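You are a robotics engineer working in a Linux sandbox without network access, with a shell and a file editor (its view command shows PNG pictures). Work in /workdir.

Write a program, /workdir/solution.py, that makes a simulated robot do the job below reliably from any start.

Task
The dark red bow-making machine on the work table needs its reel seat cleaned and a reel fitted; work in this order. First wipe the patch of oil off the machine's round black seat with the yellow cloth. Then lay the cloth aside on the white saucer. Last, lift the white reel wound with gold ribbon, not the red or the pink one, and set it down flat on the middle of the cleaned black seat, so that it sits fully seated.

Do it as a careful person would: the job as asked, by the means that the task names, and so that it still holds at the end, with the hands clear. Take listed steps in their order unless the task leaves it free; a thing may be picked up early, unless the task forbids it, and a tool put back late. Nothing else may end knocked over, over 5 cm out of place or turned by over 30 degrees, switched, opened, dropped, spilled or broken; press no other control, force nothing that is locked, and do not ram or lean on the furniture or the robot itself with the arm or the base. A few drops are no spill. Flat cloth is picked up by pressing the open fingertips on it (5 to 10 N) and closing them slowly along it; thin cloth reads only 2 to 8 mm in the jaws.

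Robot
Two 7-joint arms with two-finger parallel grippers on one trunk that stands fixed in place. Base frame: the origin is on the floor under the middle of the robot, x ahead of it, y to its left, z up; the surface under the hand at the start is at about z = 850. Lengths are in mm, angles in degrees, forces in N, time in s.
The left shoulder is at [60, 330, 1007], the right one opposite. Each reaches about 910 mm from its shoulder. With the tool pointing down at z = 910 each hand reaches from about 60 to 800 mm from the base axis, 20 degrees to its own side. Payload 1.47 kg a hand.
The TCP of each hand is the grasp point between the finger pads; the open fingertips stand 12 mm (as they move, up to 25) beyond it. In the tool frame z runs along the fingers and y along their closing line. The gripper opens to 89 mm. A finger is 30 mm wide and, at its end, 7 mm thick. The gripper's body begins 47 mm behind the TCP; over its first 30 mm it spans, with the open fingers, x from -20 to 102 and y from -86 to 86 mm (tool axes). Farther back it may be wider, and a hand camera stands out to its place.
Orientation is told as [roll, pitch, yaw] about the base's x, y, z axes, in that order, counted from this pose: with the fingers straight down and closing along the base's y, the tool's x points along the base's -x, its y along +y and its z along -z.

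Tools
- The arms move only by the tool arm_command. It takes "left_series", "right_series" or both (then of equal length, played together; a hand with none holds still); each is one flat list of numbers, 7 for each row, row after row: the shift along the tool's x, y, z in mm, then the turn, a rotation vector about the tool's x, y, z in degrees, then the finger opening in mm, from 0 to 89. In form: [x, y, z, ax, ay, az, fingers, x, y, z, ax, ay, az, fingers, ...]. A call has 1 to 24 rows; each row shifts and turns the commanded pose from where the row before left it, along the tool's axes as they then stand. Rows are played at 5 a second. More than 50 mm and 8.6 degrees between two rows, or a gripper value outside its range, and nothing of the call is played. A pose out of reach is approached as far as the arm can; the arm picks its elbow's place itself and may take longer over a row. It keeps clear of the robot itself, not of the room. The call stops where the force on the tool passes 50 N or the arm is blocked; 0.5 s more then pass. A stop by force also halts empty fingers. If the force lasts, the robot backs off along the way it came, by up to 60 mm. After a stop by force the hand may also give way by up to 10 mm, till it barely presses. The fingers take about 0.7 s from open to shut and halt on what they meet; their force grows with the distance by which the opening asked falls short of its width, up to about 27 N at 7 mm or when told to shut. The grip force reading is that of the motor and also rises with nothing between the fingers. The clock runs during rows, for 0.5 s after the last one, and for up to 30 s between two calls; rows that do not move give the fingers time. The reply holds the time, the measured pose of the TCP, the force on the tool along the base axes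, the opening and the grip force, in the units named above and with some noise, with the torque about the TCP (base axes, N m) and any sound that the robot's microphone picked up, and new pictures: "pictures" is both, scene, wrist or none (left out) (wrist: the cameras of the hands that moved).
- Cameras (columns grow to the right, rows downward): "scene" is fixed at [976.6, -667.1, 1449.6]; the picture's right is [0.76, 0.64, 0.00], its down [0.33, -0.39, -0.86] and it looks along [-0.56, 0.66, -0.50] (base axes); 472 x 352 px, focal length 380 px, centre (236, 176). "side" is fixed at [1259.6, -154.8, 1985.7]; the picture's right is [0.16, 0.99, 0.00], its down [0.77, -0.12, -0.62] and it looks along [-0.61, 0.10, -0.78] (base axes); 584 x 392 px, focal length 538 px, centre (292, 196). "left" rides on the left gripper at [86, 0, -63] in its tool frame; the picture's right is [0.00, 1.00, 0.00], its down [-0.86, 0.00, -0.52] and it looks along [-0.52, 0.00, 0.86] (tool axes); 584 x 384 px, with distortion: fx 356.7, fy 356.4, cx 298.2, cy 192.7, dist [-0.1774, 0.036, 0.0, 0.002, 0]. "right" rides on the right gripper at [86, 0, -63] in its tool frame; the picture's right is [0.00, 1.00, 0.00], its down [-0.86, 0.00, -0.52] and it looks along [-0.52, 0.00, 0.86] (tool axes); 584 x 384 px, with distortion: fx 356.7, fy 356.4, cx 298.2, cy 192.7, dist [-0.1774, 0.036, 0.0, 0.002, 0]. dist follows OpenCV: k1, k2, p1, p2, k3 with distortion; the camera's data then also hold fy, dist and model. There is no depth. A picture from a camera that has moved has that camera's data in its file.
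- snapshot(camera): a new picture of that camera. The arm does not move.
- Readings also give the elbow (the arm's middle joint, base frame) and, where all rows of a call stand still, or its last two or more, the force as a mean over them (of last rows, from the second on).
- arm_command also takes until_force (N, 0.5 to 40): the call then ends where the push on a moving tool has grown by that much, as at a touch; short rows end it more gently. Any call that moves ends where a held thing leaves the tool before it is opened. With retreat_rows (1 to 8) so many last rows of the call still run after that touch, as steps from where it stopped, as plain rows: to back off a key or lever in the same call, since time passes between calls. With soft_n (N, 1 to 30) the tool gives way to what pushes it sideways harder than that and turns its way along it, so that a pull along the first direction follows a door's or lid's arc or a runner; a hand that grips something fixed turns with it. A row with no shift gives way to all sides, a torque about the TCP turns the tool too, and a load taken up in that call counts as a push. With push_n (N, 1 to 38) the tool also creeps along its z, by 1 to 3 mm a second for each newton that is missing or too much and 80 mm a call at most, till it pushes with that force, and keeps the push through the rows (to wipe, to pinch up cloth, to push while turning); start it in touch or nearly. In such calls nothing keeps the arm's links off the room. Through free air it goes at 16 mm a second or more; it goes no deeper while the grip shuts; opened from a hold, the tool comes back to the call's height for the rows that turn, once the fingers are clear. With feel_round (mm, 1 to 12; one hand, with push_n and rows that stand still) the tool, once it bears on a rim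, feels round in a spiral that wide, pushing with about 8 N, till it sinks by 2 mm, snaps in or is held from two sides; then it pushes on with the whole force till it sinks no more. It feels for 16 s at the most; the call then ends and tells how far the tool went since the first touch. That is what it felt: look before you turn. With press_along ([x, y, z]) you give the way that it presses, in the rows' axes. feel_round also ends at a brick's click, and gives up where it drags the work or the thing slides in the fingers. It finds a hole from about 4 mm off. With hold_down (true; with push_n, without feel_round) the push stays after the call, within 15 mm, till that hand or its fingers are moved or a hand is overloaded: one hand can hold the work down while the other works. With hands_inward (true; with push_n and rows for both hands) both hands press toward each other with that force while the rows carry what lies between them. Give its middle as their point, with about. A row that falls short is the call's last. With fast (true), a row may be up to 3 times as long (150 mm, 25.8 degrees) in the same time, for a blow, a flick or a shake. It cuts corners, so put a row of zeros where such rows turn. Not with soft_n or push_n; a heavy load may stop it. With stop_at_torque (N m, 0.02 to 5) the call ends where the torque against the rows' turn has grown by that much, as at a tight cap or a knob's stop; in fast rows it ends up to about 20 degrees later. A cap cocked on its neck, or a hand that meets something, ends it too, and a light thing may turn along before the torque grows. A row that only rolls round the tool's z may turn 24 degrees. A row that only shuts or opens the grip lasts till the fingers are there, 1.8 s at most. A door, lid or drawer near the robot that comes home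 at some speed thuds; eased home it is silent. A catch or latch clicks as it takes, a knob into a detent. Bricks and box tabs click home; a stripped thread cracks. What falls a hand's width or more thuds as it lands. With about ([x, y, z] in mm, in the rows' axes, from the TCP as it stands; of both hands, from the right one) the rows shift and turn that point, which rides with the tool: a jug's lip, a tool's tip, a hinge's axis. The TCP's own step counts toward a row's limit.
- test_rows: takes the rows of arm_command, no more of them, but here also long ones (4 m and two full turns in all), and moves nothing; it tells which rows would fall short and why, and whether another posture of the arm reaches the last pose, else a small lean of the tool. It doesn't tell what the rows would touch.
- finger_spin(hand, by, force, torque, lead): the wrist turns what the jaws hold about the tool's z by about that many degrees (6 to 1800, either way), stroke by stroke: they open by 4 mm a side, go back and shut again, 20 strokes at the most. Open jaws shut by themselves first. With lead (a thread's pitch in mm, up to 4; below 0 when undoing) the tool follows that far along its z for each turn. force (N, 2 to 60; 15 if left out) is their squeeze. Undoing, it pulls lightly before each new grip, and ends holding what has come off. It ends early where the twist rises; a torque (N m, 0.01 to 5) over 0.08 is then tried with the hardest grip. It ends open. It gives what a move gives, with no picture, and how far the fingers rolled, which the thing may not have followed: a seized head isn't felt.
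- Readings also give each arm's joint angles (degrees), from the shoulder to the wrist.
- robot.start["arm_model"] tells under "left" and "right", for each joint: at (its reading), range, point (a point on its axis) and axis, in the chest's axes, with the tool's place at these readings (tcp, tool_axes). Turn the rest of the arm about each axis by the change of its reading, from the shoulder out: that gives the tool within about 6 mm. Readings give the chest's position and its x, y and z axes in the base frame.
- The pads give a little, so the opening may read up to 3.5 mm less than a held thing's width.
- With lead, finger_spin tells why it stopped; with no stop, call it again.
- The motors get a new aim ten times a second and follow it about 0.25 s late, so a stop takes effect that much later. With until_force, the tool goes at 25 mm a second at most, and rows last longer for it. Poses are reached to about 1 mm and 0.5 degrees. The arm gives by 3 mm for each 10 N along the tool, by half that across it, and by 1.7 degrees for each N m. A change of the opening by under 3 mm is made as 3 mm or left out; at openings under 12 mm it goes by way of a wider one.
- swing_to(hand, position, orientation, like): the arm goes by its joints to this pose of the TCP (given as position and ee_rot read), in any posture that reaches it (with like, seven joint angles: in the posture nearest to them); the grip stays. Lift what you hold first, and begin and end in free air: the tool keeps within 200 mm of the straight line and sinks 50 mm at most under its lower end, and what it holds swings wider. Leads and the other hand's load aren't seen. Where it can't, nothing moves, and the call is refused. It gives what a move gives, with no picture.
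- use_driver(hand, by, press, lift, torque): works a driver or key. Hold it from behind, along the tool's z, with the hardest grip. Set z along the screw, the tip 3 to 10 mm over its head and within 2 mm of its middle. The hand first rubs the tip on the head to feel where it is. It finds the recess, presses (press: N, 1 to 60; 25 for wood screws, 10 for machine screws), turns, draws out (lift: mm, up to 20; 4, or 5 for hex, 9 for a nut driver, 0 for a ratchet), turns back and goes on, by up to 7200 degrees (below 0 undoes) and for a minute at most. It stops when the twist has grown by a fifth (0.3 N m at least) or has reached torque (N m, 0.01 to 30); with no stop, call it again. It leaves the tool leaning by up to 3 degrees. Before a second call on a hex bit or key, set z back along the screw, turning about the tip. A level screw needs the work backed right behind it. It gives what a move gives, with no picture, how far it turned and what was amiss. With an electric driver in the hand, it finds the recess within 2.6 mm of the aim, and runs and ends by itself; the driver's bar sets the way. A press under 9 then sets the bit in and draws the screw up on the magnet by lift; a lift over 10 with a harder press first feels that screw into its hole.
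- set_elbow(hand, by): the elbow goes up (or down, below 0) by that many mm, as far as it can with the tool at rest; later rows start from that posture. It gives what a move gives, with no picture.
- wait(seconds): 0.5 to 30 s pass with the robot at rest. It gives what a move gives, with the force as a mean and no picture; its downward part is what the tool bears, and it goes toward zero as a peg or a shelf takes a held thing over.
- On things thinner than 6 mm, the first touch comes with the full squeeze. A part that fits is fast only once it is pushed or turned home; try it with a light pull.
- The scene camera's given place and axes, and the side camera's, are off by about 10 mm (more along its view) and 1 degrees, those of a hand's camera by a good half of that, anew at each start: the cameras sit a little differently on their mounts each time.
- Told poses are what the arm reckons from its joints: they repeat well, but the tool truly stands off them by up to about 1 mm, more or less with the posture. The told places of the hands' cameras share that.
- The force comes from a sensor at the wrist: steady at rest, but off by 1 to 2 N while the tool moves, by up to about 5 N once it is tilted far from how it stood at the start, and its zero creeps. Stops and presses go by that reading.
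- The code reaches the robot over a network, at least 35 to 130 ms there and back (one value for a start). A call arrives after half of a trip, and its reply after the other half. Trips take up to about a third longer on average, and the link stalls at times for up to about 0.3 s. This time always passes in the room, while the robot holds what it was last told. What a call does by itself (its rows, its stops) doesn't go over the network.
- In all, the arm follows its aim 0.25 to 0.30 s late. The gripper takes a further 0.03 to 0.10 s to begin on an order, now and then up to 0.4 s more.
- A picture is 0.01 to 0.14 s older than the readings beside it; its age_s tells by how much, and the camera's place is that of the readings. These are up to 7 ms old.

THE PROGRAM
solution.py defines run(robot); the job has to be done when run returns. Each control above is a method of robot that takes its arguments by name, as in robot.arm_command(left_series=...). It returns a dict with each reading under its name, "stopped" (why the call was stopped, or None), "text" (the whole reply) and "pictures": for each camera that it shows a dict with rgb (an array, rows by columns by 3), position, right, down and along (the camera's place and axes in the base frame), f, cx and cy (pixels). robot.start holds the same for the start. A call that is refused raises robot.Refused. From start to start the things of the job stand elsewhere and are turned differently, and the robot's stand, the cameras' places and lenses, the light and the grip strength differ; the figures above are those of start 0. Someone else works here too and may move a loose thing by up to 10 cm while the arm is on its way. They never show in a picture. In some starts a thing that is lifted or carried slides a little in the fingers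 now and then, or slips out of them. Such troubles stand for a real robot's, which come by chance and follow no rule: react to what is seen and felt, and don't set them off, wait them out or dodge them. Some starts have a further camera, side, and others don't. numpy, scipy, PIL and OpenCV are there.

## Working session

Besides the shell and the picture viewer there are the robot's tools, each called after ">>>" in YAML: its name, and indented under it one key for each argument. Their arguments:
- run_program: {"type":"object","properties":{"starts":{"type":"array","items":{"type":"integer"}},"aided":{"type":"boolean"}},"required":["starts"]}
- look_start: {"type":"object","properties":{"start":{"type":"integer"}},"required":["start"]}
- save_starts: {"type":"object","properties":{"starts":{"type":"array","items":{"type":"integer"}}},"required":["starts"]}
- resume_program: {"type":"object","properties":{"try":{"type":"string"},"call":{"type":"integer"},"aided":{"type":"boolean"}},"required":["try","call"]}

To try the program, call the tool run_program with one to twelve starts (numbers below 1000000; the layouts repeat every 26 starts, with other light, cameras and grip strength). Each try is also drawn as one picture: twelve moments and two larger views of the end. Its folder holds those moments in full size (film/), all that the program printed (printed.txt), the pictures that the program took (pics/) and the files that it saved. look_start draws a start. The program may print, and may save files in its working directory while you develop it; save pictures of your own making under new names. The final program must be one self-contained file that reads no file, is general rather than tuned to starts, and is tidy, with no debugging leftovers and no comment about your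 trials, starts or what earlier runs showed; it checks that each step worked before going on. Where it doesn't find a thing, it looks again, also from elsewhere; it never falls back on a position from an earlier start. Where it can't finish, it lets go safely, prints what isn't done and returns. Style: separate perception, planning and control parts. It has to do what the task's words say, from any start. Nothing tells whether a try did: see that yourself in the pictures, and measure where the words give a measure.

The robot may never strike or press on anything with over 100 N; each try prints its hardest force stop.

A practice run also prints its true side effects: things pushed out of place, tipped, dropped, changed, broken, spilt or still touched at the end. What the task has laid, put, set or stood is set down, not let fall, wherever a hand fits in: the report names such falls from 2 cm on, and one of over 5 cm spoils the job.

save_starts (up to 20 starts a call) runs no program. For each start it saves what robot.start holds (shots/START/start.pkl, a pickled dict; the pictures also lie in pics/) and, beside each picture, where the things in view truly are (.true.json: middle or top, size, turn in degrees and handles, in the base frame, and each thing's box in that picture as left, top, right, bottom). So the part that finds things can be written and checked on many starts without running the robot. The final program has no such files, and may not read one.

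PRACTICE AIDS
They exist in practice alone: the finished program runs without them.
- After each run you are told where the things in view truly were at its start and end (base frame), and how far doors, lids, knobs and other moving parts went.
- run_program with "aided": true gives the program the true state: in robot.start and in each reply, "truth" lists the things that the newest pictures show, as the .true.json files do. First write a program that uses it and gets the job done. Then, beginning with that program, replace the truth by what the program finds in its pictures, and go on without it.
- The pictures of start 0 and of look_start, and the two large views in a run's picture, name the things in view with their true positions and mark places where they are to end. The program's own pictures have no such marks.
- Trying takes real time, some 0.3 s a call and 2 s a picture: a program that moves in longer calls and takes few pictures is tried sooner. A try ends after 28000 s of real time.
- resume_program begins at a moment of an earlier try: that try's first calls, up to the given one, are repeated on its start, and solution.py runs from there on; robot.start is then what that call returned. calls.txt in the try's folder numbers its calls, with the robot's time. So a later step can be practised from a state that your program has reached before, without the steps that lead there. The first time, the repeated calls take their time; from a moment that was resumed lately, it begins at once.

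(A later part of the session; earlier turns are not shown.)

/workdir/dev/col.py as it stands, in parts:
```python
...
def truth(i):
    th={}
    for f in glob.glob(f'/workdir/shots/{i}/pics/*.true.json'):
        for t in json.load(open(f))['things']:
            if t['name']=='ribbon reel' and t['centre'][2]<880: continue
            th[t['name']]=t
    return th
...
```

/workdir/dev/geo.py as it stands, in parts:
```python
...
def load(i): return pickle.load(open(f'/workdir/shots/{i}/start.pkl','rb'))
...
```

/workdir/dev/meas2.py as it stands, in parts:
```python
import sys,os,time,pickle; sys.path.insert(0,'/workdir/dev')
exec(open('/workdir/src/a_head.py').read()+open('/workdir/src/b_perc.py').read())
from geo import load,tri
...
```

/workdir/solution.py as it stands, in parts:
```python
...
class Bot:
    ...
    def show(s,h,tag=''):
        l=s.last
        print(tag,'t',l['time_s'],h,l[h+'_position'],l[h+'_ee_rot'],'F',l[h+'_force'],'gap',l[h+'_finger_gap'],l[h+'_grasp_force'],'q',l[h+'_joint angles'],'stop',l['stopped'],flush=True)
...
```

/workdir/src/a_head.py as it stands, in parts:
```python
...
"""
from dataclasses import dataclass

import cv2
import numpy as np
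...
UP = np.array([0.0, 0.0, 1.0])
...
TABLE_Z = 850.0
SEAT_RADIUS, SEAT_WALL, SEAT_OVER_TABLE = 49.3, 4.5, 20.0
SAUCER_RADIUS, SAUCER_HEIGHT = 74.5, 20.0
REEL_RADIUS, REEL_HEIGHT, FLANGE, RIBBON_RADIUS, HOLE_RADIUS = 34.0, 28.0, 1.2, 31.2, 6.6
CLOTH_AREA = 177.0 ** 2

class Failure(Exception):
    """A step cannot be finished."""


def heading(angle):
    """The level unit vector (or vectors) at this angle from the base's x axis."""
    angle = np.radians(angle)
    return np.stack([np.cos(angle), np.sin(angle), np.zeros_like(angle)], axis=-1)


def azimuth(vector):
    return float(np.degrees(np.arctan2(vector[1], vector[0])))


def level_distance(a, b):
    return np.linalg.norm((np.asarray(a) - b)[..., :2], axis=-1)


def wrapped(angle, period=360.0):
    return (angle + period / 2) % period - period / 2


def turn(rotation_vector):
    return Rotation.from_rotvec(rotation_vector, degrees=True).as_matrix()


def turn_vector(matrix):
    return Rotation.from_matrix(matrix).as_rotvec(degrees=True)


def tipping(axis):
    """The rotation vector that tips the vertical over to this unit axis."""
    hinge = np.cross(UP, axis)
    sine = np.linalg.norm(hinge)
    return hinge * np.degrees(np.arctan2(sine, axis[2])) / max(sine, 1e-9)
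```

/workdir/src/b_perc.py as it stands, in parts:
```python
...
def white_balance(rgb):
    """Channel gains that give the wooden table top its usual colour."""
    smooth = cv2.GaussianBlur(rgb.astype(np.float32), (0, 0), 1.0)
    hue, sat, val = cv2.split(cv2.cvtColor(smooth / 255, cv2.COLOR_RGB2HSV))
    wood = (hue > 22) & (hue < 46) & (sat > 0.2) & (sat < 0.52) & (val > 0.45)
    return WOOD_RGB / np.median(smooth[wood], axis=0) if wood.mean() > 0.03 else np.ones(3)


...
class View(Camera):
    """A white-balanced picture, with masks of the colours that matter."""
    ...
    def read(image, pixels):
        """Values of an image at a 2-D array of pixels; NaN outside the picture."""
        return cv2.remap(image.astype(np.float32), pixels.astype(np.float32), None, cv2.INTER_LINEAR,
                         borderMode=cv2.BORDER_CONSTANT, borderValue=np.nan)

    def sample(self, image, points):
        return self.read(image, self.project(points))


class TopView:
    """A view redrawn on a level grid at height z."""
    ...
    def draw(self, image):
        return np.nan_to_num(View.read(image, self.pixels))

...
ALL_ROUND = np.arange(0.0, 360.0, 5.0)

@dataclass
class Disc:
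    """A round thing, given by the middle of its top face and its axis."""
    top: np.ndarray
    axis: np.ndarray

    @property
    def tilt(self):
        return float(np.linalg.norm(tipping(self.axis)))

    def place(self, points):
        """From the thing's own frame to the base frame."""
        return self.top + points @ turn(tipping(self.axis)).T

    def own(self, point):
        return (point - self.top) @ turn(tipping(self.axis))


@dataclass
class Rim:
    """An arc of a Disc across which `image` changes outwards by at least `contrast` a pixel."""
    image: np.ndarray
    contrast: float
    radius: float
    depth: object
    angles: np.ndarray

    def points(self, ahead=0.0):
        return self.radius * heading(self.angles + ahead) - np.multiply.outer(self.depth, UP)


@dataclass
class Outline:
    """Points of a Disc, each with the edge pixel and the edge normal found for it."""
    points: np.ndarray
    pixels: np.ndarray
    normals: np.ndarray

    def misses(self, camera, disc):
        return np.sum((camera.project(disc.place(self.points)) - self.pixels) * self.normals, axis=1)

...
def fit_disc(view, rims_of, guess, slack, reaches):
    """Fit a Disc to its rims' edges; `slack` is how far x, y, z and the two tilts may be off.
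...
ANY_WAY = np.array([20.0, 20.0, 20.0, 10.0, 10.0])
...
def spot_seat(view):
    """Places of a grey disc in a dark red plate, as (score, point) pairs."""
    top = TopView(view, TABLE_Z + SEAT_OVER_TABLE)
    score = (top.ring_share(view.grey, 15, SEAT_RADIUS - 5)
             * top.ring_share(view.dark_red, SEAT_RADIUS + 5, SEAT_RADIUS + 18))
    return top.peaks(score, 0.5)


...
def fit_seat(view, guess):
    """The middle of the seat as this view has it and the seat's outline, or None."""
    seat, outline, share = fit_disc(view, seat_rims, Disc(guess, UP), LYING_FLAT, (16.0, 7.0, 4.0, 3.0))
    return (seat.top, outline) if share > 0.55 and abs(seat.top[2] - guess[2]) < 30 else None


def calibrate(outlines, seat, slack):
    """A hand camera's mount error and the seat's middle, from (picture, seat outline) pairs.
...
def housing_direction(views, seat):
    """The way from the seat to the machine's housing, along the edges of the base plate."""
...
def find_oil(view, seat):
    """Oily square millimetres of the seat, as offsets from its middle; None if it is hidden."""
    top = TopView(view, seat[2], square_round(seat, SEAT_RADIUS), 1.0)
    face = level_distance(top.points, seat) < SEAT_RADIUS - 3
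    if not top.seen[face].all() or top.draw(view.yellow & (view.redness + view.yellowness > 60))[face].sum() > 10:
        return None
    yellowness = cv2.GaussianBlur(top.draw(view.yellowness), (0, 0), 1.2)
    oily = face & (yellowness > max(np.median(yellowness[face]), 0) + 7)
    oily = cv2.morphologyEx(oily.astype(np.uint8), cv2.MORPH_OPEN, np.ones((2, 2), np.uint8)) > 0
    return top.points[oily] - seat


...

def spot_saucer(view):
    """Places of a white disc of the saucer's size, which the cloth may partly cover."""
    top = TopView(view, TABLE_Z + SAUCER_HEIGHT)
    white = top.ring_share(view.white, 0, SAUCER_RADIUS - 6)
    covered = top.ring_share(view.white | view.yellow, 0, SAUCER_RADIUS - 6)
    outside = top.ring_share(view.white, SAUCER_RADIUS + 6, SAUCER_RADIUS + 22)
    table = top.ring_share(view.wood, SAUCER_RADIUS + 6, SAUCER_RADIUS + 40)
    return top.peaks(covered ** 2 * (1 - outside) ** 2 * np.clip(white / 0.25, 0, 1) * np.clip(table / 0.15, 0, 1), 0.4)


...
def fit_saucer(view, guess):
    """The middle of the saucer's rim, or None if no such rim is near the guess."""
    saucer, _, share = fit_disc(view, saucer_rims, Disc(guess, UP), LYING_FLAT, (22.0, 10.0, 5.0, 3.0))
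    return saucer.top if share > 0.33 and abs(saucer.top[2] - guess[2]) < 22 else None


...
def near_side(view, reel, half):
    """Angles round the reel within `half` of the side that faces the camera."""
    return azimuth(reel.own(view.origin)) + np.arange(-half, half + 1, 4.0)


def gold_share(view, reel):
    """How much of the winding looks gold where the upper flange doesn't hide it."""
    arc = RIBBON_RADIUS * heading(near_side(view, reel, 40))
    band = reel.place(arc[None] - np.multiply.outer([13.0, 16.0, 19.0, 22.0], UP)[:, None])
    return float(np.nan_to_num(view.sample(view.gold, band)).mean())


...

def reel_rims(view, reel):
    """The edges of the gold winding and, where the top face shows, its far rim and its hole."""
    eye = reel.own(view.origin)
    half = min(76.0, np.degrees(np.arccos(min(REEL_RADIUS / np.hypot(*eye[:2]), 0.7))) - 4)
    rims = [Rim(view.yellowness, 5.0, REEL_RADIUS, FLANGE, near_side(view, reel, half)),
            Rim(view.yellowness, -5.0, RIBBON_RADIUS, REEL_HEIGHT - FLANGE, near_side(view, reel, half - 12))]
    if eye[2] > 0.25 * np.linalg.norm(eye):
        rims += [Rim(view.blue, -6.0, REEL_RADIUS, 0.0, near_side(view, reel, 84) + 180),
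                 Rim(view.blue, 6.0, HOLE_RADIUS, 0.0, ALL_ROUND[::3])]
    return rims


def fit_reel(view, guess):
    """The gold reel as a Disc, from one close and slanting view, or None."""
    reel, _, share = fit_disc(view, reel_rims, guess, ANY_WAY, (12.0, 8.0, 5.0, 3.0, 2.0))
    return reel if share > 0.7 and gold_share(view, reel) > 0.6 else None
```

```bash
cd /workdir && cat > src/c_plan.py <<'E'
# ======================================================================================
# Planning
# ======================================================================================
# A pose is [x, y, z, roll, pitch, yaw]. Its yaw is not wrapped, so it also tells which way
# round the wrist is wound.

POINTING_DOWN = np.diag([-1.0, 1.0, -1.0])
CAMERA_IN_TOOL = np.array([86.0, 0.0, -63.0])
SAFE_Z = TABLE_Z + 215          # a hand at this height passes over everything on the table
CLOTH_CARRY_Z = TABLE_Z + 145   # the hanging cloth passes over the low things
CLEARANCE = 10.0
OPEN, REEL_APPROACH_GAP = 89.0, 84.0


def posed(position, yaw, tilt=0.0):
    """The pose with the fingers tilted towards `yaw`; the hand's camera trails behind them."""
    return np.array([*position, 0.0, -tilt, yaw])


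def tool_axes(pose):
    return Rotation.from_euler("xyz", pose[3:], degrees=True).as_matrix() @ POINTING_DOWN


def shifted(pose, shift):
    return np.concatenate([pose[:3] + shift, pose[3:]])


def backed(pose, distance):
    return shifted(pose, -distance * tool_axes(pose)[:, 2])


def raised(pose, z):
    return shifted(pose, max(z - pose[2], 0.0) * UP)


def turned(pose, rotation_vector, about):
    rotation = turn(rotation_vector)
    angles = Rotation.from_matrix(rotation @ tool_axes(pose) @ POINTING_DOWN).as_euler("xyz", degrees=True)
    angles[2] = pose[5] + wrapped(angles[2] - pose[5])
    return np.concatenate([about + rotation @ (pose[:3] - about), angles])


def steps_along(start, waypoints, step):
    """Poses from the start through the waypoints, at most `step` mm and 8 degrees apart."""
    poses = [start]
    for goal in waypoints:
        span = goal - poses[-1]
        count = int(np.ceil(max(np.linalg.norm(span[:3]) / step, np.abs(span[3:]).sum() / 8)))
        poses.extend(np.linspace(poses[-1], goal, count + 1)[1:])
    return poses


def viewpoint(point, yaw, tilt, z=SAFE_Z):
    """The pose at height z whose camera has the point a little above the picture's middle."""
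    pose = posed(point, yaw, tilt)
    camera = tool_axes(pose) @ CAMERA_IN_TOOL
    back = (z + camera[2] - point[2]) * np.tan(np.radians(tilt + 24))
    return raised(shifted(pose, -back * heading(yaw) - camera * [1, 1, 0]), z)


@dataclass
class Reach:
    """What one arm can reach; `sense` is 1 for the left arm and -1 for the right."""
    shoulder: np.ndarray
    sense: int

    def bearing(self, point):
        return azimuth(point[:3] - self.shoulder)

    def wound(self, yaw, point):
        """The yaw as the wrist reaches it; the wrist's end stops lie along the arm's bearing."""
        return self.bearing(point) + self.sense * (self.sense * (yaw - self.bearing(point)) % 360)

    def stretch(self, pose):
        """The distance from the shoulder to the wrist's centre."""
        along = tool_axes(pose)[:, 2]
        out = pose[:3] - 247 * along - self.shoulder
        across = out - along * (out @ along)
        return np.linalg.norm(out - 76 * across / np.linalg.norm(across))

    def allows(self, pose):
        return self.stretch(pose) < 642 and 10 < self.sense * (pose[5] - self.bearing(pose)) < 350

    def leaned(self, pose):
        """The pose with its fingers leaning outwards just enough to be within reach."""
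        for lean in np.arange(0.0, 56.0, 2.0):
            leaning = turned(pose, lean * heading(self.bearing(pose) - 90), pose[:3])
            if self.stretch(leaning) < 638:
                return leaning
        raise Setback("a place is out of reach")


def hand_points(opening):
    """Corners of the fingers, the body and the camera, in the tool frame."""
    finger = opening / 2
    corners = [(15, finger + 7, 22), (15, finger + 15, -8), (15, finger + 28, -38), (20, finger + 45, -75),
               (20, 20, -50), (20, 40, -75), (38, 55, -125), (45, 45, -175)]
    points = [(x * i, y * j, z) for x, y, z in corners for i in (-1, 1) for j in (-1, 1)]
    bulges = [(x, y, z) for x, z in ((-59, -87), (-59, -127), (70, -72), (112, -72), (112, -107)) for y in (-15, 15)]
    return np.array(points + bulges, float)


@dataclass
class Machine:
    """The bow maker. Its own frame is on the seat, with x towards the housing."""
    seat: np.ndarray
    way: float

    # Opposite corners of boxes round the ribbon guide, the housing with its gear, and the crank.
    BOXES = np.array([[[50, -45, -20], [90, 36, 105]],
                      [[75, -75, -20], [175, 62, 137]],
                      [[175, -40, -20], [280, 70, 150]]])

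    def place(self, points):
        return self.seat + np.asarray(points) @ turn(self.way * UP).T

    def own(self, points):
        return (points - self.seat) @ turn(self.way * UP)

    def clears(self, poses, opening):
        """Whether the hand stays off the machine's raised parts in all these poses."""
        points = self.own(np.concatenate([pose[:3] + hand_points(opening) @ tool_axes(pose).T for pose in poses]))
        outside = np.maximum(self.BOXES[:, 0] - points[:, None], points[:, None] - self.BOXES[:, 1])
        return np.linalg.norm(np.maximum(outside, 0), axis=-1).min() > CLEARANCE


def route(reach, start, goal, level):
    """Waypoints up to the level, across, and down to the goal."""
    return [reach.leaned(raised(start, level)), reach.leaned(raised(goal, level)), goal]


def lookout(reach, point, least_tilt):
    """A high pose from which a hand's camera sees the point."""
    for tilt in np.arange(least_tilt, 46.0, 5.0):
        pose = viewpoint(point, reach.bearing(point) + 22 * reach.sense, tilt)
        if reach.allows(pose):
            return pose
    return None


def calibration_poses(reach, machine):
    """Views of the seat from several sides and distances."""
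    poses = [viewpoint(machine.seat, reach.wound(machine.way + aside, machine.seat), tilt, z)
             for aside, tilt, z in ((-70, 0, SAFE_Z), (70, -20, SAFE_Z), (0, -15, SAFE_Z), (0, 25, TABLE_Z + 130))]
    return [pose for pose in poses if reach.allows(pose)]


def cloth_poses(reach, machine, point, yaws, opening):
    """Poses at the point that are within reach and clear of the machine, the least leaning first."""
    poses = [reach.leaned(posed(point, reach.wound(yaw, point))) for yaw in yaws]
    usable = [pose for pose in poses if reach.allows(pose)
              and machine.clears(steps_along(pose, [raised(pose, SAFE_Z)], 20.0), opening)]
    if not usable:
        raise Setback("the hand has no room there")
    working_yaw = reach.wound(machine.way, machine.seat)
    return sorted(usable, key=lambda pose: abs(pose[5] - working_yaw))


def wiping_strokes(machine, oil):
    """Ends of strokes to and fro over the oil; the shut fingertips are 30 mm long across them."""
    spots = machine.own(np.vstack([oil, machine.seat]))
    low, high = spots.min(axis=0), spots.max(axis=0)
    right, left = np.clip(low[1] - 5, -36, -12), np.clip(high[1] + 5, 12, 36)
    first, last = np.clip(low[0] + 3, -34, -8), np.clip(high[0], 4, 11)
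    lanes = np.linspace(first, last, int(np.ceil((last - first) / 8)) + 1)
    strokes = [(lane, side, 0.0) for number, lane in enumerate(lanes)
               for side in ((right, left) if number % 2 else (left, right))]
    return machine.place(strokes + strokes[-2::-1])


def reel_grasp(reel, yaw, tilt):
    """The pose that has the upper flange between the pads, with the fingertips off the ground."""
    return turned(posed(reel.top - 4 * heading(yaw), yaw, tilt), tipping(reel.axis), reel.top)


def reel_grasp_angles(reach, machine, reel, barred):
    """The yaw and tilt to take the reel with, keeping away from the barred yaws."""
    bearing = reach.bearing(reel.top)
    yaws = bearing + reach.sense * np.arange(14.0, 200.0, 12.0)
    if level_distance(reel.top, machine.seat) < 200:
        yaws = sorted(yaws, key=lambda yaw: abs(yaw - reach.wound(machine.way, machine.seat)))
    for yaw in yaws:
        if any(abs(wrapped(yaw - other, 180.0)) < 30 for other in barred):
            continue
        for tilt in np.arange(15.0, 46.0, 2.0):
            grasp = reel_grasp(reel, yaw, tilt)
            way = steps_along(shifted(grasp, 40 * UP), [grasp, backed(grasp, 110)], 20.0)
            if all(map(reach.allows, way)) and machine.clears(way, REEL_APPROACH_GAP):
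                return yaw, tilt
    raise Setback("there is no way to take hold of the reel")


def seating_pose(reach, machine, pose, reel):
    """The pose that stands the reel, as it is held at `pose`, on the middle of the seat."""
    upright = turned(pose, -tipping(reel.axis), reel.top)
    facing = turned(upright, (reach.wound(machine.way, machine.seat) - upright[5]) * UP, reel.top)
    facing[5] = reach.wound(facing[5], machine.seat)
    return shifted(facing, machine.seat + REEL_HEIGHT * UP - reel.top)


def carrying_way(reach, machine, saucer, start, seated):
    """A way that keeps the reel low, so that a slip does no harm, and ends above the seat."""
    low = seated[2] + 20
    side = machine.own(start[:3])[1]
    for z in (low, low + 30, SAFE_Z):
        first, last = raised(start, max(z, start[2] + 15)), raised(seated, z)
        gates = [np.concatenate([machine.place([x, side, z - machine.seat[2]]), (first + share * (last - first))[3:]])
                 for x in (-15, -70) for share in (0.5, 0.0, 1.0)]
        for way in [[first, last]] + [[first, gate, last] for gate in gates]:
            way = [reach.leaned(pose) for pose in way]
            poses = steps_along(way[0], way[1:], 15.0)
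            over_saucer = min(level_distance(pose[:3], saucer) for pose in poses) < SAUCER_RADIUS + REEL_RADIUS + 15
            if machine.clears(poses, 2 * REEL_RADIUS) and (z > low or not over_saucer):
                return way
    raise Setback("there is no way to carry the reel")

E
cat > src/d_ctrl.py <<'E'
# ======================================================================================
# Control
# ======================================================================================

FAST, CAREFUL, SLOW = 42.0, 20.0, 5.0   # mm a row
MOST_ROWS = 24


class Rig:
    """The robot's latest readings and its cameras."""

    def __init__(self, robot):
        self.robot, self.readings = robot, robot.start
        self.gains = {name: white_balance(picture["rgb"]) for name, picture in robot.start["pictures"].items()}
        self.mounts = {name: np.zeros(6) for name in self.gains}
        self.fixed_cameras = [name for name in self.gains if name not in ("left", "right")]

    def look(self, camera):
        picture = self.robot.snapshot(camera=camera)["pictures"][camera]
        return View(picture, self.gains[camera], self.mounts[camera])


class Arm:
    """One arm. It keeps track of its commanded pose and of what its fingers hold."""

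    def __init__(self, rig, side):
        self.rig, self.side = rig, side
        sense = 1 if side == "left" else -1
        self.reach = Reach(np.asarray(rig.readings["chest position"]) + [60.0, 330.0 * sense, 0.0], sense)
        self.pose = np.array([*self.reading("position"), *self.reading("ee_rot")])
        self.pose[5] = self.reach.wound(self.pose[5], self.pose)
        self.opening = OPEN
        self.least_gap = None   # below this finger gap the held thing is gone; None with an empty hand

    @property
    def holding(self):
        return self.least_gap is not None

    @property
    def gap(self):
        return self.reading("finger_gap")

    def reading(self, name):
        return self.rig.readings[f"{self.side}_{name}"]

    def look(self):
        return self.rig.look(self.side)

    def play(self, poses, openings, **options):
        """Step through poses that begin with the present one; returns why it stopped, or None."""
        rows = [[*(after[:3] - before[:3]) @ tool_axes(before), *turn_vector(tool_axes(before).T @ tool_axes(after)), gap]
                for before, after, gap in zip(poses, poses[1:], openings)]
        for first in range(0, len(rows), MOST_ROWS):
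            part = rows[first:first + MOST_ROWS]
            reply = self.rig.robot.arm_command(**{f"{self.side}_series": np.ravel(part).tolist()}, **options)
            self.rig.readings = reply
            self.pose, self.opening = poses[first + len(part)], part[-1][-1]
            if reply["stopped"]:
                break
        measured = np.array([*self.reading("position"), *self.reading("ee_rot")])
        measured[5] = self.nearest_yaw(measured, poses, first)
        miss = np.abs(measured - self.pose)
        if reply["stopped"] or miss[:3].max() > 2.0 or miss[3:].max() > 1.5:
            self.pose = measured
        if self.holding and (self.gap < self.least_gap or "left the tool" in str(reply["stopped"])):
            self.least_gap = None
            raise Setback("it slipped out of the fingers")
        return reply["stopped"]

    @staticmethod
    def nearest_yaw(measured, poses, first):
        """The measured yaw, wound like that of the poses played from number `first` on."""
        yaw = np.mean([pose[5] for pose in poses[first:first + MOST_ROWS + 1]])
        return yaw + wrapped(measured[5] - yaw)

    def follow(self, waypoints, step, **options):
        poses = steps_along(self.pose, waypoints, step)
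        poses += poses[-1:] * 2
        return self.play(poses, [self.opening] * len(poses), **options)

    def move(self, *waypoints, step=FAST, **options):
        stopped = self.follow(waypoints, step, **options)
        if stopped:
            raise Setback(f"the {self.side} hand was {stopped}")

    def feel(self, *waypoints, force):
        """Move slowly until the hand meets something; returns whether it did."""
        return bool(self.follow(waypoints, SLOW, until_force=force))

    def fingers(self, *openings, **options):
        self.play([self.pose] * (len(openings) + 1), openings, **options)

    def release(self, opening):
        """Open the fingers gradually."""
        self.least_gap = None
        self.fingers(*np.linspace(self.gap, opening, 4), opening)

E
cat > src/e_job.py <<'E'
# ======================================================================================
# The job
# ======================================================================================

TRIES = 7
SWEEP = [np.array([x, y, TABLE_Z]) for x, ys in ((500, (300, 100, -100, -300, -500)), (780, (-400, -150, 100, 350)))
         for y in ys]


class Job:
    """One hand wipes and lays the cloth aside; the other inspects the seat and fits the reel."""

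    def __init__(self, robot):
        self.rig = Rig(robot)
        self.arms = [Arm(self.rig, "left"), Arm(self.rig, "right")]
        self.wiper = self.fitter = self.machine = self.oil = self.cloth_home = None
        self.last_seen = {}
        self.barred_yaws = []
        self.missed_cloth = False

    # ------------------------------------- moving about -------------------------------------

    def go(self, arm, goal):
        level, step = SAFE_Z, FAST
        if arm.holding:
            low = steps_along(arm.pose, route(arm.reach, arm.pose, goal, CLOTH_CARRY_Z), 20.0)
            level, step = (CLOTH_CARRY_Z if self.machine.clears(low, 0.0) else SAFE_Z), CAREFUL
        arm.move(*route(arm.reach, arm.pose, goal, level), step=step)

    def withdraw(self, arm):
        """Take a hand out of the way: the cloth waits over its first place, an empty hand parks."""
        if arm.holding:
            goal = raised(self.cloth_home, CLOTH_CARRY_Z)
        else:
            position = np.array([370.0, 440.0 * arm.reach.sense, TABLE_Z + 300])
            goal = posed(position, arm.reach.sense * np.clip(arm.reach.sense * arm.pose[5], 45.0, 300.0))
        if np.linalg.norm(arm.pose[:3] - goal[:3]) > 10:
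            self.go(arm, goal)

    def travel(self, arm, goal):
        """Bring a hand to the goal, with the other one out of its way."""
        self.withdraw(self.arms[arm is self.arms[0]])
        self.go(arm, goal)

    def look_from(self, arm, pose):
        self.travel(arm, pose)
        return arm.look()

    def put_down(self, arm):
        """Set what a hand holds down where it is."""
        arm.feel(shifted(arm.pose, (TABLE_Z - arm.pose[2]) * UP), force=3.0)
        arm.release(OPEN)
        arm.move(backed(arm.pose, 60), step=CAREFUL)

    # ------------------------------------- finding things -------------------------------------

    def nearest_arm(self, point):
        return min(self.arms, key=lambda arm: level_distance(arm.reach.shoulder, point))

    def guesses(self, name, spot, arm):
        """Likely places of a thing: where it last was, then by the fixed cameras, then by a sweep."""
        def best(views):
            ranked = sorted((pair for view in views for pair in spot(view)), key=lambda pair: -pair[0])
            points = [point for _, point in ranked]
            return [point for number, point in enumerate(points)
                    if all(level_distance(point, better) > 60 for better in points[:number])][:3]

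        if name in self.last_seen:
            yield self.last_seen[name]
            for each in self.arms:
                self.withdraw(each)
        yield from best([self.rig.look(camera) for camera in self.rig.fixed_cameras])
        for point in SWEEP:
            looker = arm or self.nearest_arm(point)
            pose = lookout(looker.reach, point, 10.0)
            if pose is not None:
                yield from best([self.look_from(looker, shifted(pose, 30 * UP))])

    def search(self, name, spot, measure, arm=None, tilt=0.0):
        """Look closely at each likely place of a thing till `measure` finds it there."""
        for point in self.guesses(name, spot, arm):
            looker = arm or self.nearest_arm(point)
            for _ in range(3):
                pose = lookout(looker.reach, point, tilt)
                if pose is None:
                    break
                view = self.look_from(looker, pose)
                close = [pair for pair in spot(view) if level_distance(pair[1], point) < 180]
                if not close:
                    break
                aimed_at, point = point, max(close, key=lambda pair: pair[0])[1]
                if level_distance(point, aimed_at) < 45:
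                    found = measure(view, point)
                    if found is None:
                        break
                    self.last_seen[name] = point
                    return found, view
        raise Failure(f"the {name} is nowhere to be seen")

    def survey(self):
        """Find the machine, give the hands their parts and calibrate the fitter's camera on the seat."""
        (seat, _), view = self.search("seat", spot_seat, fit_seat)
        self.fitter = self.nearest_arm(seat)
        self.wiper = self.arms[self.fitter is self.arms[0]]
        seat[2] = TABLE_Z + SEAT_OVER_TABLE
        views = [view] + [self.rig.look(camera) for camera in self.rig.fixed_cameras]
        machine = Machine(seat, housing_direction(views[:1], seat))
        views = [self.look_from(self.fitter, pose) for pose in calibration_poses(self.fitter.reach, machine)]
        outlines = [(view.picture, fit[1]) for view in views if (fit := fit_seat(view, seat))]
        if len(outlines) < 2:
            raise Setback("the seat could not be measured")
        mount, seat = calibrate(outlines, seat, np.array([50.0, 50.0, 1.5]))
        self.rig.mounts[self.fitter.side] = mount
        views = [View(view.picture, self.rig.gains[self.fitter.side], mount) for view in views]
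        self.machine = Machine(seat, housing_direction(views, seat))

    def inspect_seat(self):
        """Look for oil on the seat from two angles, since glare may hide it from one."""
        seat, arm = self.machine.seat, self.fitter
        yaw = arm.reach.wound(self.machine.way, seat)
        views = [self.look_from(arm, viewpoint(seat, yaw, 25.0, seat[2] + 115))]
        arm.move(viewpoint(seat, yaw, 0.0, seat[2] + 125))
        views.append(arm.look())
        if not any((fit := fit_seat(view, seat)) and level_distance(fit[0], seat) < 5 for view in views):
            self.machine = None
            raise Setback("the seat is not where it was")
        patches = [find_oil(view, seat) for view in views]
        if any(patch is None for patch in patches):
            raise Setback("the seat is covered")
        self.oil = max(patches, key=len)

    # ---------------------------------------- the cloth ----------------------------------------

    def take_cloth(self):
        arm = self.wiper
        arm.fingers(OPEN, OPEN)
        cloth, _ = self.search("cloth", spot_cloth, measure_cloth, arm)
        yaws = cloth.direction + np.arange(0.0, 360.0, 90.0 if cloth.flat else 180.0)
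        grasp = cloth_poses(arm.reach, self.machine, cloth.centre, np.concatenate([yaws]), OPEN)[0]
        self.travel(arm, shifted(grasp, 80 * UP))
        if not cloth_lies_there(arm.look(), cloth):
            raise Setback("the cloth was moved")
        if not arm.feel(shifted(grasp, -10 * UP), force=4.0):
            raise Setback("the fingers felt nothing under the cloth")
        if not cloth_lies_there(arm.look(), cloth):
            raise Setback("the cloth was moved")
        closing = [*np.linspace(OPEN - 6, 0.0, 15), 0.0, 0.0]
        if cloth.flat or self.missed_cloth:
            arm.fingers(OPEN, OPEN, OPEN, *closing, push_n=7.0)
        else:
            arm.move(backed(arm.pose, 14.0), step=SLOW)
            arm.fingers(*closing)
        arm.move(arm.reach.leaned(raised(arm.pose, CLOTH_CARRY_Z)), step=CAREFUL)
        self.missed_cloth = arm.gap < 0.6 or not cloth_hangs(arm.look(), arm.pose[:3])
        if self.missed_cloth:
            raise Setback("the fingers missed the cloth")
        arm.least_gap = 0.4
        if self.cloth_home is None:
            self.cloth_home = grasp

    def rub_seat(self):
        """Bring the cloth in from the seat's free side, wipe under a steady push and go back out."""
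        arm, machine = self.wiper, self.machine
        yaw = arm.reach.wound(machine.way, machine.seat)
        strokes = wiping_strokes(machine, self.oil)
        gate, above = (arm.reach.leaned(posed(point, yaw)) for point in (machine.place([-50, 0, 75]), strokes[0] + 55 * UP))
        self.travel(arm, gate)
        arm.move(above, step=CAREFUL)
        if not arm.feel(shifted(above, -40 * UP), force=4.0):
            raise Setback("the cloth did not reach the seat")
        try:
            arm.move(*[shifted(arm.pose, stroke - strokes[0]) for stroke in strokes], step=9.0, push_n=8.0)
        finally:
            arm.move(shifted(arm.pose, 25 * UP), gate, step=CAREFUL)

    def wipe_seat(self):
        if self.machine is None:
            self.survey()
        if self.oil is None:
            self.inspect_seat()
        if not self.wiper.holding:
            self.take_cloth()
        self.rub_seat()
        self.withdraw(self.wiper)
        self.inspect_seat()
        if len(self.oil) > 3:
            raise Setback(f"{len(self.oil)} square millimetres of oil are left")

    def lay_cloth(self):
        arm = self.wiper
        if not arm.holding:
            self.take_cloth()
        saucer, _ = self.search("saucer", spot_saucer, fit_saucer, self.fitter)
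        self.last_seen["saucer"] = saucer
        yaws = self.machine.way + np.arange(0.0, 360.0, 30.0)
        above = cloth_poses(arm.reach, self.machine, saucer + 75 * UP, yaws, 40.0)[0]
        self.travel(arm, above)
        seen = fit_saucer(arm.look(), saucer)
        if seen is None or level_distance(seen, saucer) > 15:
            raise Setback("the saucer was moved")
        self.last_seen["cloth"] = saucer
        if not arm.feel(shifted(above, -80 * UP), force=2.5):
            raise Setback("the cloth did not reach the saucer")
        arm.move(shifted(arm.pose, 4 * UP), step=SLOW)
        arm.release(40.0)
        arm.move(above, step=CAREFUL)
        arm.fingers(OPEN, OPEN)
        view = self.look_from(arm, arm.reach.leaned(viewpoint(saucer, above[5], 0.0)))
        seen = fit_saucer(view, saucer)
        if not cloth_lies_on(view, saucer if seen is None else seen):
            raise Setback("the cloth does not lie on the saucer")

    # ---------------------------------------- the reel ----------------------------------------

    def take_reel(self, reel):
        """Close in on the reel, looking again on the way, and grip it; returns it as it is held."""
        arm = self.fitter
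        yaw, tilt = reel_grasp_angles(arm.reach, self.machine, reel, self.barred_yaws)
        arm.fingers(REEL_APPROACH_GAP, REEL_APPROACH_GAP)
        self.travel(arm, backed(reel_grasp(reel, yaw, tilt), 110))
        for distance in (65, 35, 0):
            reel = fit_reel(arm.look(), reel)
            if reel is None:
                arm.move(backed(arm.pose, 50), step=CAREFUL)
                raise Setback("the reel was moved")
            self.last_seen["reel"] = reel.top
            grasp = reel_grasp(reel, yaw, tilt)
            if arm.feel(backed(grasp, distance + 15), backed(grasp, distance), force=5.0):
                self.barred_yaws.append(yaw)
                arm.move(backed(arm.pose, 60), step=CAREFUL)
                raise Setback("something is in the fingers' way")
        arm.fingers(78.0, 74.0, 70.0, 66.0, 55.0, 55.0)
        if abs(arm.gap - 2 * REEL_RADIUS) > 7:
            arm.release(OPEN)
            arm.move(backed(arm.pose, 60), step=CAREFUL)
            raise Setback("the fingers missed the reel")
        arm.least_gap = 59.0
        self.barred_yaws = []
        return reel

    def held_reel(self, reel, before):
        """The reel that was held like this at the pose `before`, where it is now; it may have slid."""
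        arm = self.fitter
        rotation = tool_axes(arm.pose) @ tool_axes(before).T
        expected = Disc(arm.pose[:3] + rotation @ (reel.top - before[:3]), rotation @ reel.axis)
        seen = fit_reel(arm.look(), expected)
        if seen is None or (np.linalg.norm(seen.top - expected.top) < 2.5 and seen.axis @ expected.axis > 0.998):
            return expected
        return seen

    def set_reel(self, reel):
        """Carry the held reel to the seat, lower it till it stands and let go."""
        arm, machine = self.fitter, self.machine
        grasp = arm.pose
        seated = seating_pose(arm.reach, machine, grasp, reel)
        way = carrying_way(arm.reach, machine, self.last_seen["saucer"], grasp, seated)
        try:
            arm.move(way[0], step=SLOW)
            if arm.feel(*way[1:], force=9.0):
                arm.move(shifted(arm.pose, 40 * UP), step=SLOW)
                if arm.feel(*[arm.reach.leaned(raised(pose, arm.pose[2])) for pose in way[1:]], force=9.0):
                    raise Setback("the reel's way is blocked")
            seated = seating_pose(arm.reach, machine, arm.pose, self.held_reel(reel, grasp))
            if not arm.feel(shifted(seated, 12 * UP), shifted(seated, -10 * UP), force=3.0):
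                raise Setback("the reel did not reach the seat")
            arm.release(OPEN)
        finally:
            self.last_seen["reel"] = np.append(arm.pose[:2], TABLE_Z + REEL_HEIGHT + 10)
            if arm.holding:
                self.put_down(arm)
            else:
                arm.move(backed(arm.pose, 80), step=CAREFUL)

    def is_seated(self, reel):
        foot = reel.top - REEL_HEIGHT * reel.axis
        return level_distance(foot, self.machine.seat) < 4 and abs(foot[2] - self.machine.seat[2]) < 5 and reel.tilt < 5

    def seat_reel(self):
        reel, _ = self.search("reel", spot_reel, measure_reel, self.fitter, tilt=20.0)
        self.set_reel(self.take_reel(reel))
        reel = fit_reel(self.fitter.look(), Disc(self.machine.seat + REEL_HEIGHT * UP, UP))
        if reel is None or not self.is_seated(reel):
            raise Setback("the reel does not sit on the middle of the seat")

    def finish(self):
        """Set down what is still held and take the hands clear."""
        for arm in self.arms:
            if arm.holding:
                self.put_down(arm)
            self.withdraw(arm)


def persist(robot, name, step):
    """Try a step until it works; returns whether it did."""
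    for _ in range(TRIES):
        try:
            step()
            return True
        except (Setback, robot.Refused) as setback:
            print(f"While {name}: {setback}.")
        except Failure as failure:
            print(f"While {name}: {failure}.")
            break
    return False


def run(robot):
    job = Job(robot)
    steps = [("wiping the seat", job.wipe_seat),
             ("laying the cloth on the saucer", job.lay_cloth),
             ("seating the gold reel", job.seat_reel)]
    while steps and persist(robot, *steps[0]):
        steps.pop(0)
    persist(robot, "taking the hands clear", job.finish)
    print("Not done: " + ", ".join(name for name, _ in steps) + "." if steps else "The job is done.")
E
python - <<'E'
import re
p='/workdir/src/a_head.py'; s=open(p).read()
s=s.replace('''class Failure(Exception):
    """A step cannot be finished."""
''','''class Setback(Exception):
    """A try went wrong in a way that another try may mend."""


class Failure(Exception):
    """A step cannot be finished."""
''')
open(p,'w').write(s)
p='/workdir/src/b_perc.py'; s=open(p).read()
s=s.replace('"""Oily square millimetres of the seat, as offsets from its middle; None if it is hidden."""','"""A point for each oily square millimetre of the seat; None if the seat is hidden."""')
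s=s.replace("return top.points[oily] - seat","return top.points[oily]")
a=s.index('@dataclass\nclass Cloth'); b=s.index('def spot_saucer')
s=s[:a]+'''@dataclass
class Cloth:
    """The cloth as seen from above."""
    points: np.ndarray
    area: float

    @property
    def flat(self):
        return self.area > 0.72 * CLOTH_AREA

    @property
    def centre(self):
        """The point of the cloth that is nearest to its middle."""
        return self.points[level_distance(self.points, self.points.mean(axis=0)).argmin()]

    @property
    def direction(self):
        """The direction of its longer side."""
        _, (length, width), angle = cv2.minAreaRect(self.points[:, :2].astype(np.float32))
        return angle + 90.0 * (width > length)


def find_cloth(view, z):
    """The largest yellow patch, drawn at height z, or None."""
    top = TopView(view, z)
    mask = (top.draw(view.yellow) > 0.5).astype(np.uint8)
    mask = cv2.morphologyEx(mask, cv2.MORPH_CLOSE, np.ones((3, 3), np.uint8))
    mask = cv2.morphologyEx(mask, cv2.MORPH_OPEN, np.ones((5, 5), np.uint8))
    count, labels, stats, _ = cv2.connectedComponentsWithStats(mask)
    if count < 2:
        return None
    patch = labels == 1 + stats[1:, cv2.CC_STAT_AREA].argmax()
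    cloth = Cloth(top.points[patch], patch.sum() * top.step ** 2)
    return cloth if cloth.area > 0.14 * CLOTH_AREA else None


def spot_cloth(view):
    cloth = find_cloth(view, TABLE_Z)
    return [] if cloth is None else [(min(cloth.area / CLOTH_AREA, 1.0), cloth.centre)]


def measure_cloth(view, _guess):
    """The cloth, drawn higher if it is bunched up."""
    cloth = find_cloth(view, TABLE_Z)
    return cloth if cloth is None or cloth.flat else find_cloth(view, TABLE_Z + 18)


def cloth_lies_there(view, cloth):
    """Whether a close view still shows the cloth where it was measured."""
    yellow, other = (np.nansum(view.sample(mask, cloth.points[None, ::4]))
                     for mask in (view.yellow, view.wood | view.pink | view.white))
    return yellow > (5.0 if cloth.flat else 1.5) * other


def cloth_hangs(view, tcp):
    """Whether there is yellow right under the fingertips."""
    below = tcp - np.multiply.outer(np.arange(35.0, 60.0, 5.0), UP)
    around = below[:, None] + 10 * heading(ALL_ROUND[::6])
    return np.nan_to_num(view.sample(view.yellow, around)).mean() > 0.3


def cloth_lies_on(view, saucer):
    cloth = find_cloth(view, saucer[2])
    return (cloth is not None and level_distance(cloth.points.mean(axis=0), saucer) < 28
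            and np.mean(level_distance(cloth.points, saucer) < SAUCER_RADIUS + 5) > 0.8)


'''+s[b:]
s=s.replace('''def reel_rims(view, reel):
    """The edges of the gold winding and, where the top face shows, its far rim and its hole."""
    eye = reel.own(view.origin)
    half = min(76.0, np.degrees(np.arccos(min(REEL_RADIUS / np.hypot(*eye[:2]), 0.7))) - 4)
    rims = [Rim(view.yellowness, 5.0, REEL_RADIUS, FLANGE, near_side(view, reel, half)),
            Rim(view.yellowness, -5.0, RIBBON_RADIUS, REEL_HEIGHT - FLANGE, near_side(view, reel, half - 12))]
''','''def reel_rims(view, reel, goldness):
    """The edges of the gold winding and, where the top face shows, its far rim and its hole."""
    eye = reel.own(view.origin)
    half = min(76.0, np.degrees(np.arccos(min(REEL_RADIUS / np.hypot(*eye[:2]), 0.7))) - 4)
    rims = [Rim(goldness, 5.0, REEL_RADIUS, FLANGE, near_side(view, reel, half)),
            Rim(goldness, -5.0, RIBBON_RADIUS, REEL_HEIGHT - FLANGE, near_side(view, reel, half - 12))]
''')
a=s.index('def fit_reel')
s=s[:a]+'''def fit_reel(view, guess):
    """The gold reel as a Disc, from one close and slanting view, or None.

    Hue tells the winding's edges apart from others; brightness then places them more sharply.
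    """
    reel, _, _ = fit_disc(view, partial(reel_rims, goldness=view.yellowness), guess, ANY_WAY, (12.0, 8.0, 5.0))
    reel, _, share = fit_disc(view, partial(reel_rims, goldness=-view.blue), reel, ANY_WAY, (2.5, 2.0, 1.5))
    height = reel.top[2] - REEL_HEIGHT - TABLE_Z
    return reel if share > 0.7 and gold_share(view, reel) > 0.6 and -15 < height < 90 else None


def measure_reel(view, guess):
    return fit_reel(view, Disc(guess, UP))

'''
open(p,'w').write(s)
p='/workdir/src/a_head.py'; s=open(p).read()
s=s.replace("from dataclasses import dataclass\n","from dataclasses import dataclass\nfrom functools import partial\n")
open(p,'w').write(s)
E
cat > dev/t_fine.py <<'E'
import sys,os,time,pickle; sys.path.insert(0,'/workdir/dev')
exec(open('/workdir/src/a_head.py').read()+open('/workdir/src/b_perc.py').read())
from geo import load
from col import truth
np.set_printoptions(suppress=True,precision=1,linewidth=150)
for run,i in (('003_start1',1),('005_start4',4),('005_start5',5)):
    L=pickle.load(open(f'runs/{run}/log.pkl','rb')); s=load(i); th=truth(i); g=white_balance(s['pictures']['left']['rgb'])
    outl=[];cs=[]
    for e in L:
        if e['cam']=='left' and e['name'].startswith('seat'):
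            v=View(e['pic'],g); c=spot_seat(v); f=fit_seat(v,c[0][1]); outl.append((e['pic'],f[1])); cs.append(f[0])
    m,seat=calibrate(outl,np.append(np.mean(cs,0)[:2],870),np.array([50,50,1.5]))
    for k,e in enumerate(L):
        if e['cam']=='left' and not e['name'].startswith('seat'):
            v=View(e['pic'],g,m)
            tr=[t for t in e['truth'] if t['name']=='ribbon reel']; tr=min(tr,key=lambda t:np.linalg.norm(t['centre']-v.origin))
            t=time.time(); r=fit_reel(v,Disc(np.array(tr['centre'])+[3,3,17],UP))
            print(e['name'],r and (r.top-14*r.axis-tr['centre'],round(r.tilt,1)),tr['tilt'],end='; ')
    print(time.time()-t)
E
python dev/t_fine.py | sed 's/array//g'
```

```text
reel0 (([ 0.6, -0.3, -0.2]), 0.4) 0; reel25 (([ 0.4, -0.7, -0.6]), 0.3) 0; 0.0431056022644043
reel (([ 0.5, -0.1, -2.7]), 0.6) 0; reel (([ 0.2,  0.2, -1.6]), 0.8) 0; reel (([ 0.4, -0.3, -1.2]), 0.5) 0; reel (([ 0.2, -0.2, -2.5]), 0.3) 0; reel_in (([ 1.1, -0.3, -1. ]), 0.1) 0; reel_grip (([ 1.2, -0. , -0.9]), 0.0) 0; reel_held (([ 0.9,  0.1, -0.4]), 0.1) 0; reel_held (([ 0.4, -0.1, -1. ]), 10.8) 11; reel_down None 11; placed None 11; placed None 11; 0.057463884353637695
reel (([2.3, 0.2, 1.1]), 0.7) 0; reel (([1.8, 2.1, 0.5]), 0.7) 0; reel (([1.6, 0.4, 0.5]), 0.8) 0; reel (([ 0.2,  1. , -5.2]), 0.5) 0; reel_in (([ 2.2,  0.4, -0.3]), 0.3) 0; reel_grip (([ 2.5,  0.1, -0.2]), 0.5) 0; reel_held (([ 2.1,  0.3, -0.5]), 0.5) 0; reel_held (([-0.7, -1.4,  0.1]), 0.4) 0; reel_down (([ 0.3,  2.7, -0.9]), 0.6) 0; placed (([ 0.1,  1.4, -0.3]), 0.7) 0; placed None 0; 0.06668853759765625
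```

```bash
cd /workdir && python - <<'E'
p='/workdir/src/d_ctrl.py'; s=open(p).read()
s=s.replace('''        self.pose = np.array([*self.reading("position"), *self.reading("ee_rot")])
        self.pose[5] = self.reach.wound(self.pose[5], self.pose)
        self.opening = OPEN
''','''        self.pose, self.opening = self.measured_pose(), OPEN
''')
s=s.replace('''    def look(self):
        return self.rig.look(self.side)
''','''    def measured_pose(self):
        position, (roll, pitch, yaw) = np.asarray(self.reading("position")), self.reading("ee_rot")
        return np.array([*position, roll, pitch, self.reach.wound(yaw, position)])

    def look(self):
        return self.rig.look(self.side)
''')
s=s.replace('''        measured = np.array([*self.reading("position"), *self.reading("ee_rot")])
        measured[5] = self.nearest_yaw(measured, poses, first)
        miss = np.abs(measured - self.pose)
''','''        miss = np.abs(self.measured_pose() - self.pose)
''').replace("            self.pose = measured\n","            self.pose = self.measured_pose()\n")
a=s.index("    @staticmethod\n    def nearest_yaw"); b=s.index("    def follow")
s=s[:a]+s[b:]
open(p,'w').write(s)
p='/workdir/src/e_job.py'; s=open(p).read()
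s=s.replace('''        views = [view] + [self.rig.look(camera) for camera in self.rig.fixed_cameras]
        machine = Machine(seat, housing_direction(views[:1], seat))
''','''        machine = Machine(seat, housing_direction([view], seat))
''').replace("np.concatenate([yaws])","yaws")
open(p,'w').write(s)
E
cat > dev/wrap.py <<'E'


# ---- dev wrapper ----
import sys as _sys, time as _time
class _Log:
    def __init__(s, r):
        s.r = r; s.start = r.start; s.Refused = r.Refused; s.n = 0; s.f = open('log.txt', 'w'); s.seen = {}
    def who(s):
        f = _sys._getframe(2); out = []
        while f and f.f_code.co_name not in ('persist', 'run'):
            if f.f_code.co_name not in ('play', 'follow', 'look', 'go', '<listcomp>', 'travel'): out.append(f.f_code.co_name)
            f = f.f_back
        return '/'.join(out[::-1])
    def truth(s, rep):
        for t in rep.get('truth') or []:
            if t['name'] in ('polishing cloth', 'saucer', 'ribbon reel', 'tissue paper'):
                c = np.array(t['centre']); k = t['name']
                if k == 'ribbon reel' and c[0] > 950: continue
                if k not in s.seen or np.linalg.norm(s.seen[k] - c) > 3:
                    s.seen[k] = c; print('      truth', k, c, t.get('tilt', ''), file=s.f, flush=True)
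    def snapshot(s, **k):
        rep = s.r.snapshot(**k); s.n += 1
        print(s.n, s.who(), 'SNAP', k['camera'], file=s.f, flush=True); s.truth(rep); return rep
    def arm_command(s, **k):
        rep = s.r.arm_command(**k); s.n += 1; h = 'left' if 'left_series' in k else 'right'
        r = lambda n, d=0: ' '.join(f'{v:.{d}f}' for v in np.atleast_1d(rep[f'{h}_{n}']))
        print(s.n, f"{rep['time_s']:.0f}s", s.who(), h[0].upper(), f"[{r('position')}] [{r('ee_rot')}] F[{r('force')}] g{r('finger_gap', 1)} q7 {rep[h + '_joint angles'][6]:.0f}", str(rep['stopped'] or '')[:75], file=s.f, flush=True)
        if 'short' in rep['text'] or 'thud' in rep['text']: print('   TEXT', [l for l in rep['text'].split('\n') if 'short' in l or 'thud' in l], file=s.f, flush=True)
        return rep
def _spy(name, show):
    fn = globals()[name]
    def w(*a, **k):
        out = fn(*a, **k); print('     ', name, '->', show(out) if out is not None else None, file=_L.f, flush=True); return out
    globals()[name] = w
_run = run
def run(robot):
    global _L
    np.set_printoptions(suppress=True, precision=1, linewidth=150)
    _L = _Log(robot); _L.truth(robot.start)
    _spy('fit_reel', lambda r: f'{r.top} tilt {r.tilt:.1f}'); _spy('fit_saucer', str); _spy('find_oil', len); _spy('calibrate', lambda o: f'{o[0]} {o[1]}')
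    _spy('housing_direction', lambda d: round(d, 1)); _spy('find_cloth', lambda c: f'{c.centre} {c.area / CLOTH_AREA:.2f} {c.direction:.0f}')
    _spy('fit_seat', lambda o: o[0]); _spy('reel_grasp_angles', lambda o: np.array(o))
    _run(_L)
E
cat > build.sh <<'E'
#!/bin/bash
cd /workdir
python - "$@" <<'P'
import sys,glob
parts=[open(f).read().strip('\n') for f in sorted(glob.glob('src/*.py'))]
s='\n\n\n'.join(parts)+'\n'
for extra in sys.argv[1:]: s+=open(f'dev/{extra}.py').read()
open('solution.py','w').write(s)
P
python -c "import ast;ast.parse(open('/workdir/solution.py').read())" && wc -l solution.py
E
chmod +x build.sh && ./build.sh wrap
```

```text
1140 solution.py
```

>>> run_program:
  starts: [4]
  aided: true

```text
start 4: the program ran to its end; ended at 191 s after 98 calls; force stops 0; side effects: none; picture: runs/008_start4/film.png
truly, at the start (base frame, mm): polishing cloth middle [443.0, -312.0, 851.0], its own corners [[347.0, -227.0, 852.0], [356.0, -403.0, 851.0], [534.0, -395.0, 851.0], [524.0, -218.0, 851.0]], 100% lying open; saucer middle [599.0, -95.0, 860.0], turned 117.0 degrees; ribbon reel middle [789.0, 250.0, 886.0], turned -7.0 degrees; bow maker reel seat top [460.0, 205.0, 870.0], turned 90.0 degrees; bow maker crank middle [440.0, 422.0, 989.0], turned to -0.0 degrees (shut 0.0, open 360.0); tissue paper middle [480.0, -80.0, 850.0], its own corners [[380.0, 20.0, 850.0], [380.0, -180.0, 851.0], [580.0, -180.0, 850.0], [580.0, 20.0, 851.0]], 100% lying open; foam pad middle [620.0, -290.0, 858.0]; packing island bows drawer middle [448.0, 250.0, 723.0], slid to 0.0 (shut 0.0, open 320.0)
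truly, at the end (base frame, mm): polishing cloth middle [605.0, -93.0, 869.0], its own corners [[567.0, -106.0, 860.0], [575.0, -137.0, 866.0], [644.0, -175.0, 876.0], [645.0, -23.0, 869.0]], 42% lying open; saucer middle [599.0, -95.0, 860.0], turned 117.0 degrees; ribbon reel middle [460.0, 203.0, 884.0], turned 141.0 degrees; bow maker reel seat top [460.0, 205.0, 870.0], turned 90.0 degrees; bow maker crank middle [440.0, 422.0, 989.0], turned to -0.0 degrees (shut 0.0, open 360.0); display ring middle [375.0, -480.0, 855.0], turned -90.0 degrees; display bangle middle [450.0, -485.0, 858.0], turned -90.0 degrees; wedding sweet middle [375.0, -560.0, 861.0], turned -90.0 degrees; wedding sweet middle [420.0, -560.0, 861.0], turned -90.0 degrees; trinket tray middle [420.0, -570.0, 862.0], turned -90.0 degrees; wedding sweet middle [465.0, -560.0, 861.0], turned -90.0 degrees; gift box lid middle [600.0, -570.0, 888.0], turned 90.0 degrees; watch cushion middle [620.0, -460.0, 863.0]; gift box middle [600.0, -570.0, 871.0], turned 90.0 degrees; foam pad middle [620.0, -370.0, 858.0]; gift bag middle [600.0, -695.0, 933.0]
truly, parts that move: bow maker crank turns from 0 (shut) to 360 (open) degrees: -0 at the start, -0 to -0 on the way, -0 at the end; packing island bows drawer slides from 0 (shut) to 320 (open) mm: 0 at the start, 0 to 0 on the way, 0 at the end; ribbon winder reel table turns from 0 (shut) to 360 (open) degrees: 0 at the start, 0 to 0.1 on the way, 0.1 at the end; packing island cords drawer slides from 0 (shut) to 320 (open) mm: 0 at the start, 0 to 0 on the way, 0 at the end; ribbon winder crank turns from 0 (shut) to 360 (open) degrees: 0 at the start, 0 to 0 on the way, -0 at the end
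While seating the gold reel: it slipped out of the fingers.
The job is done.
```

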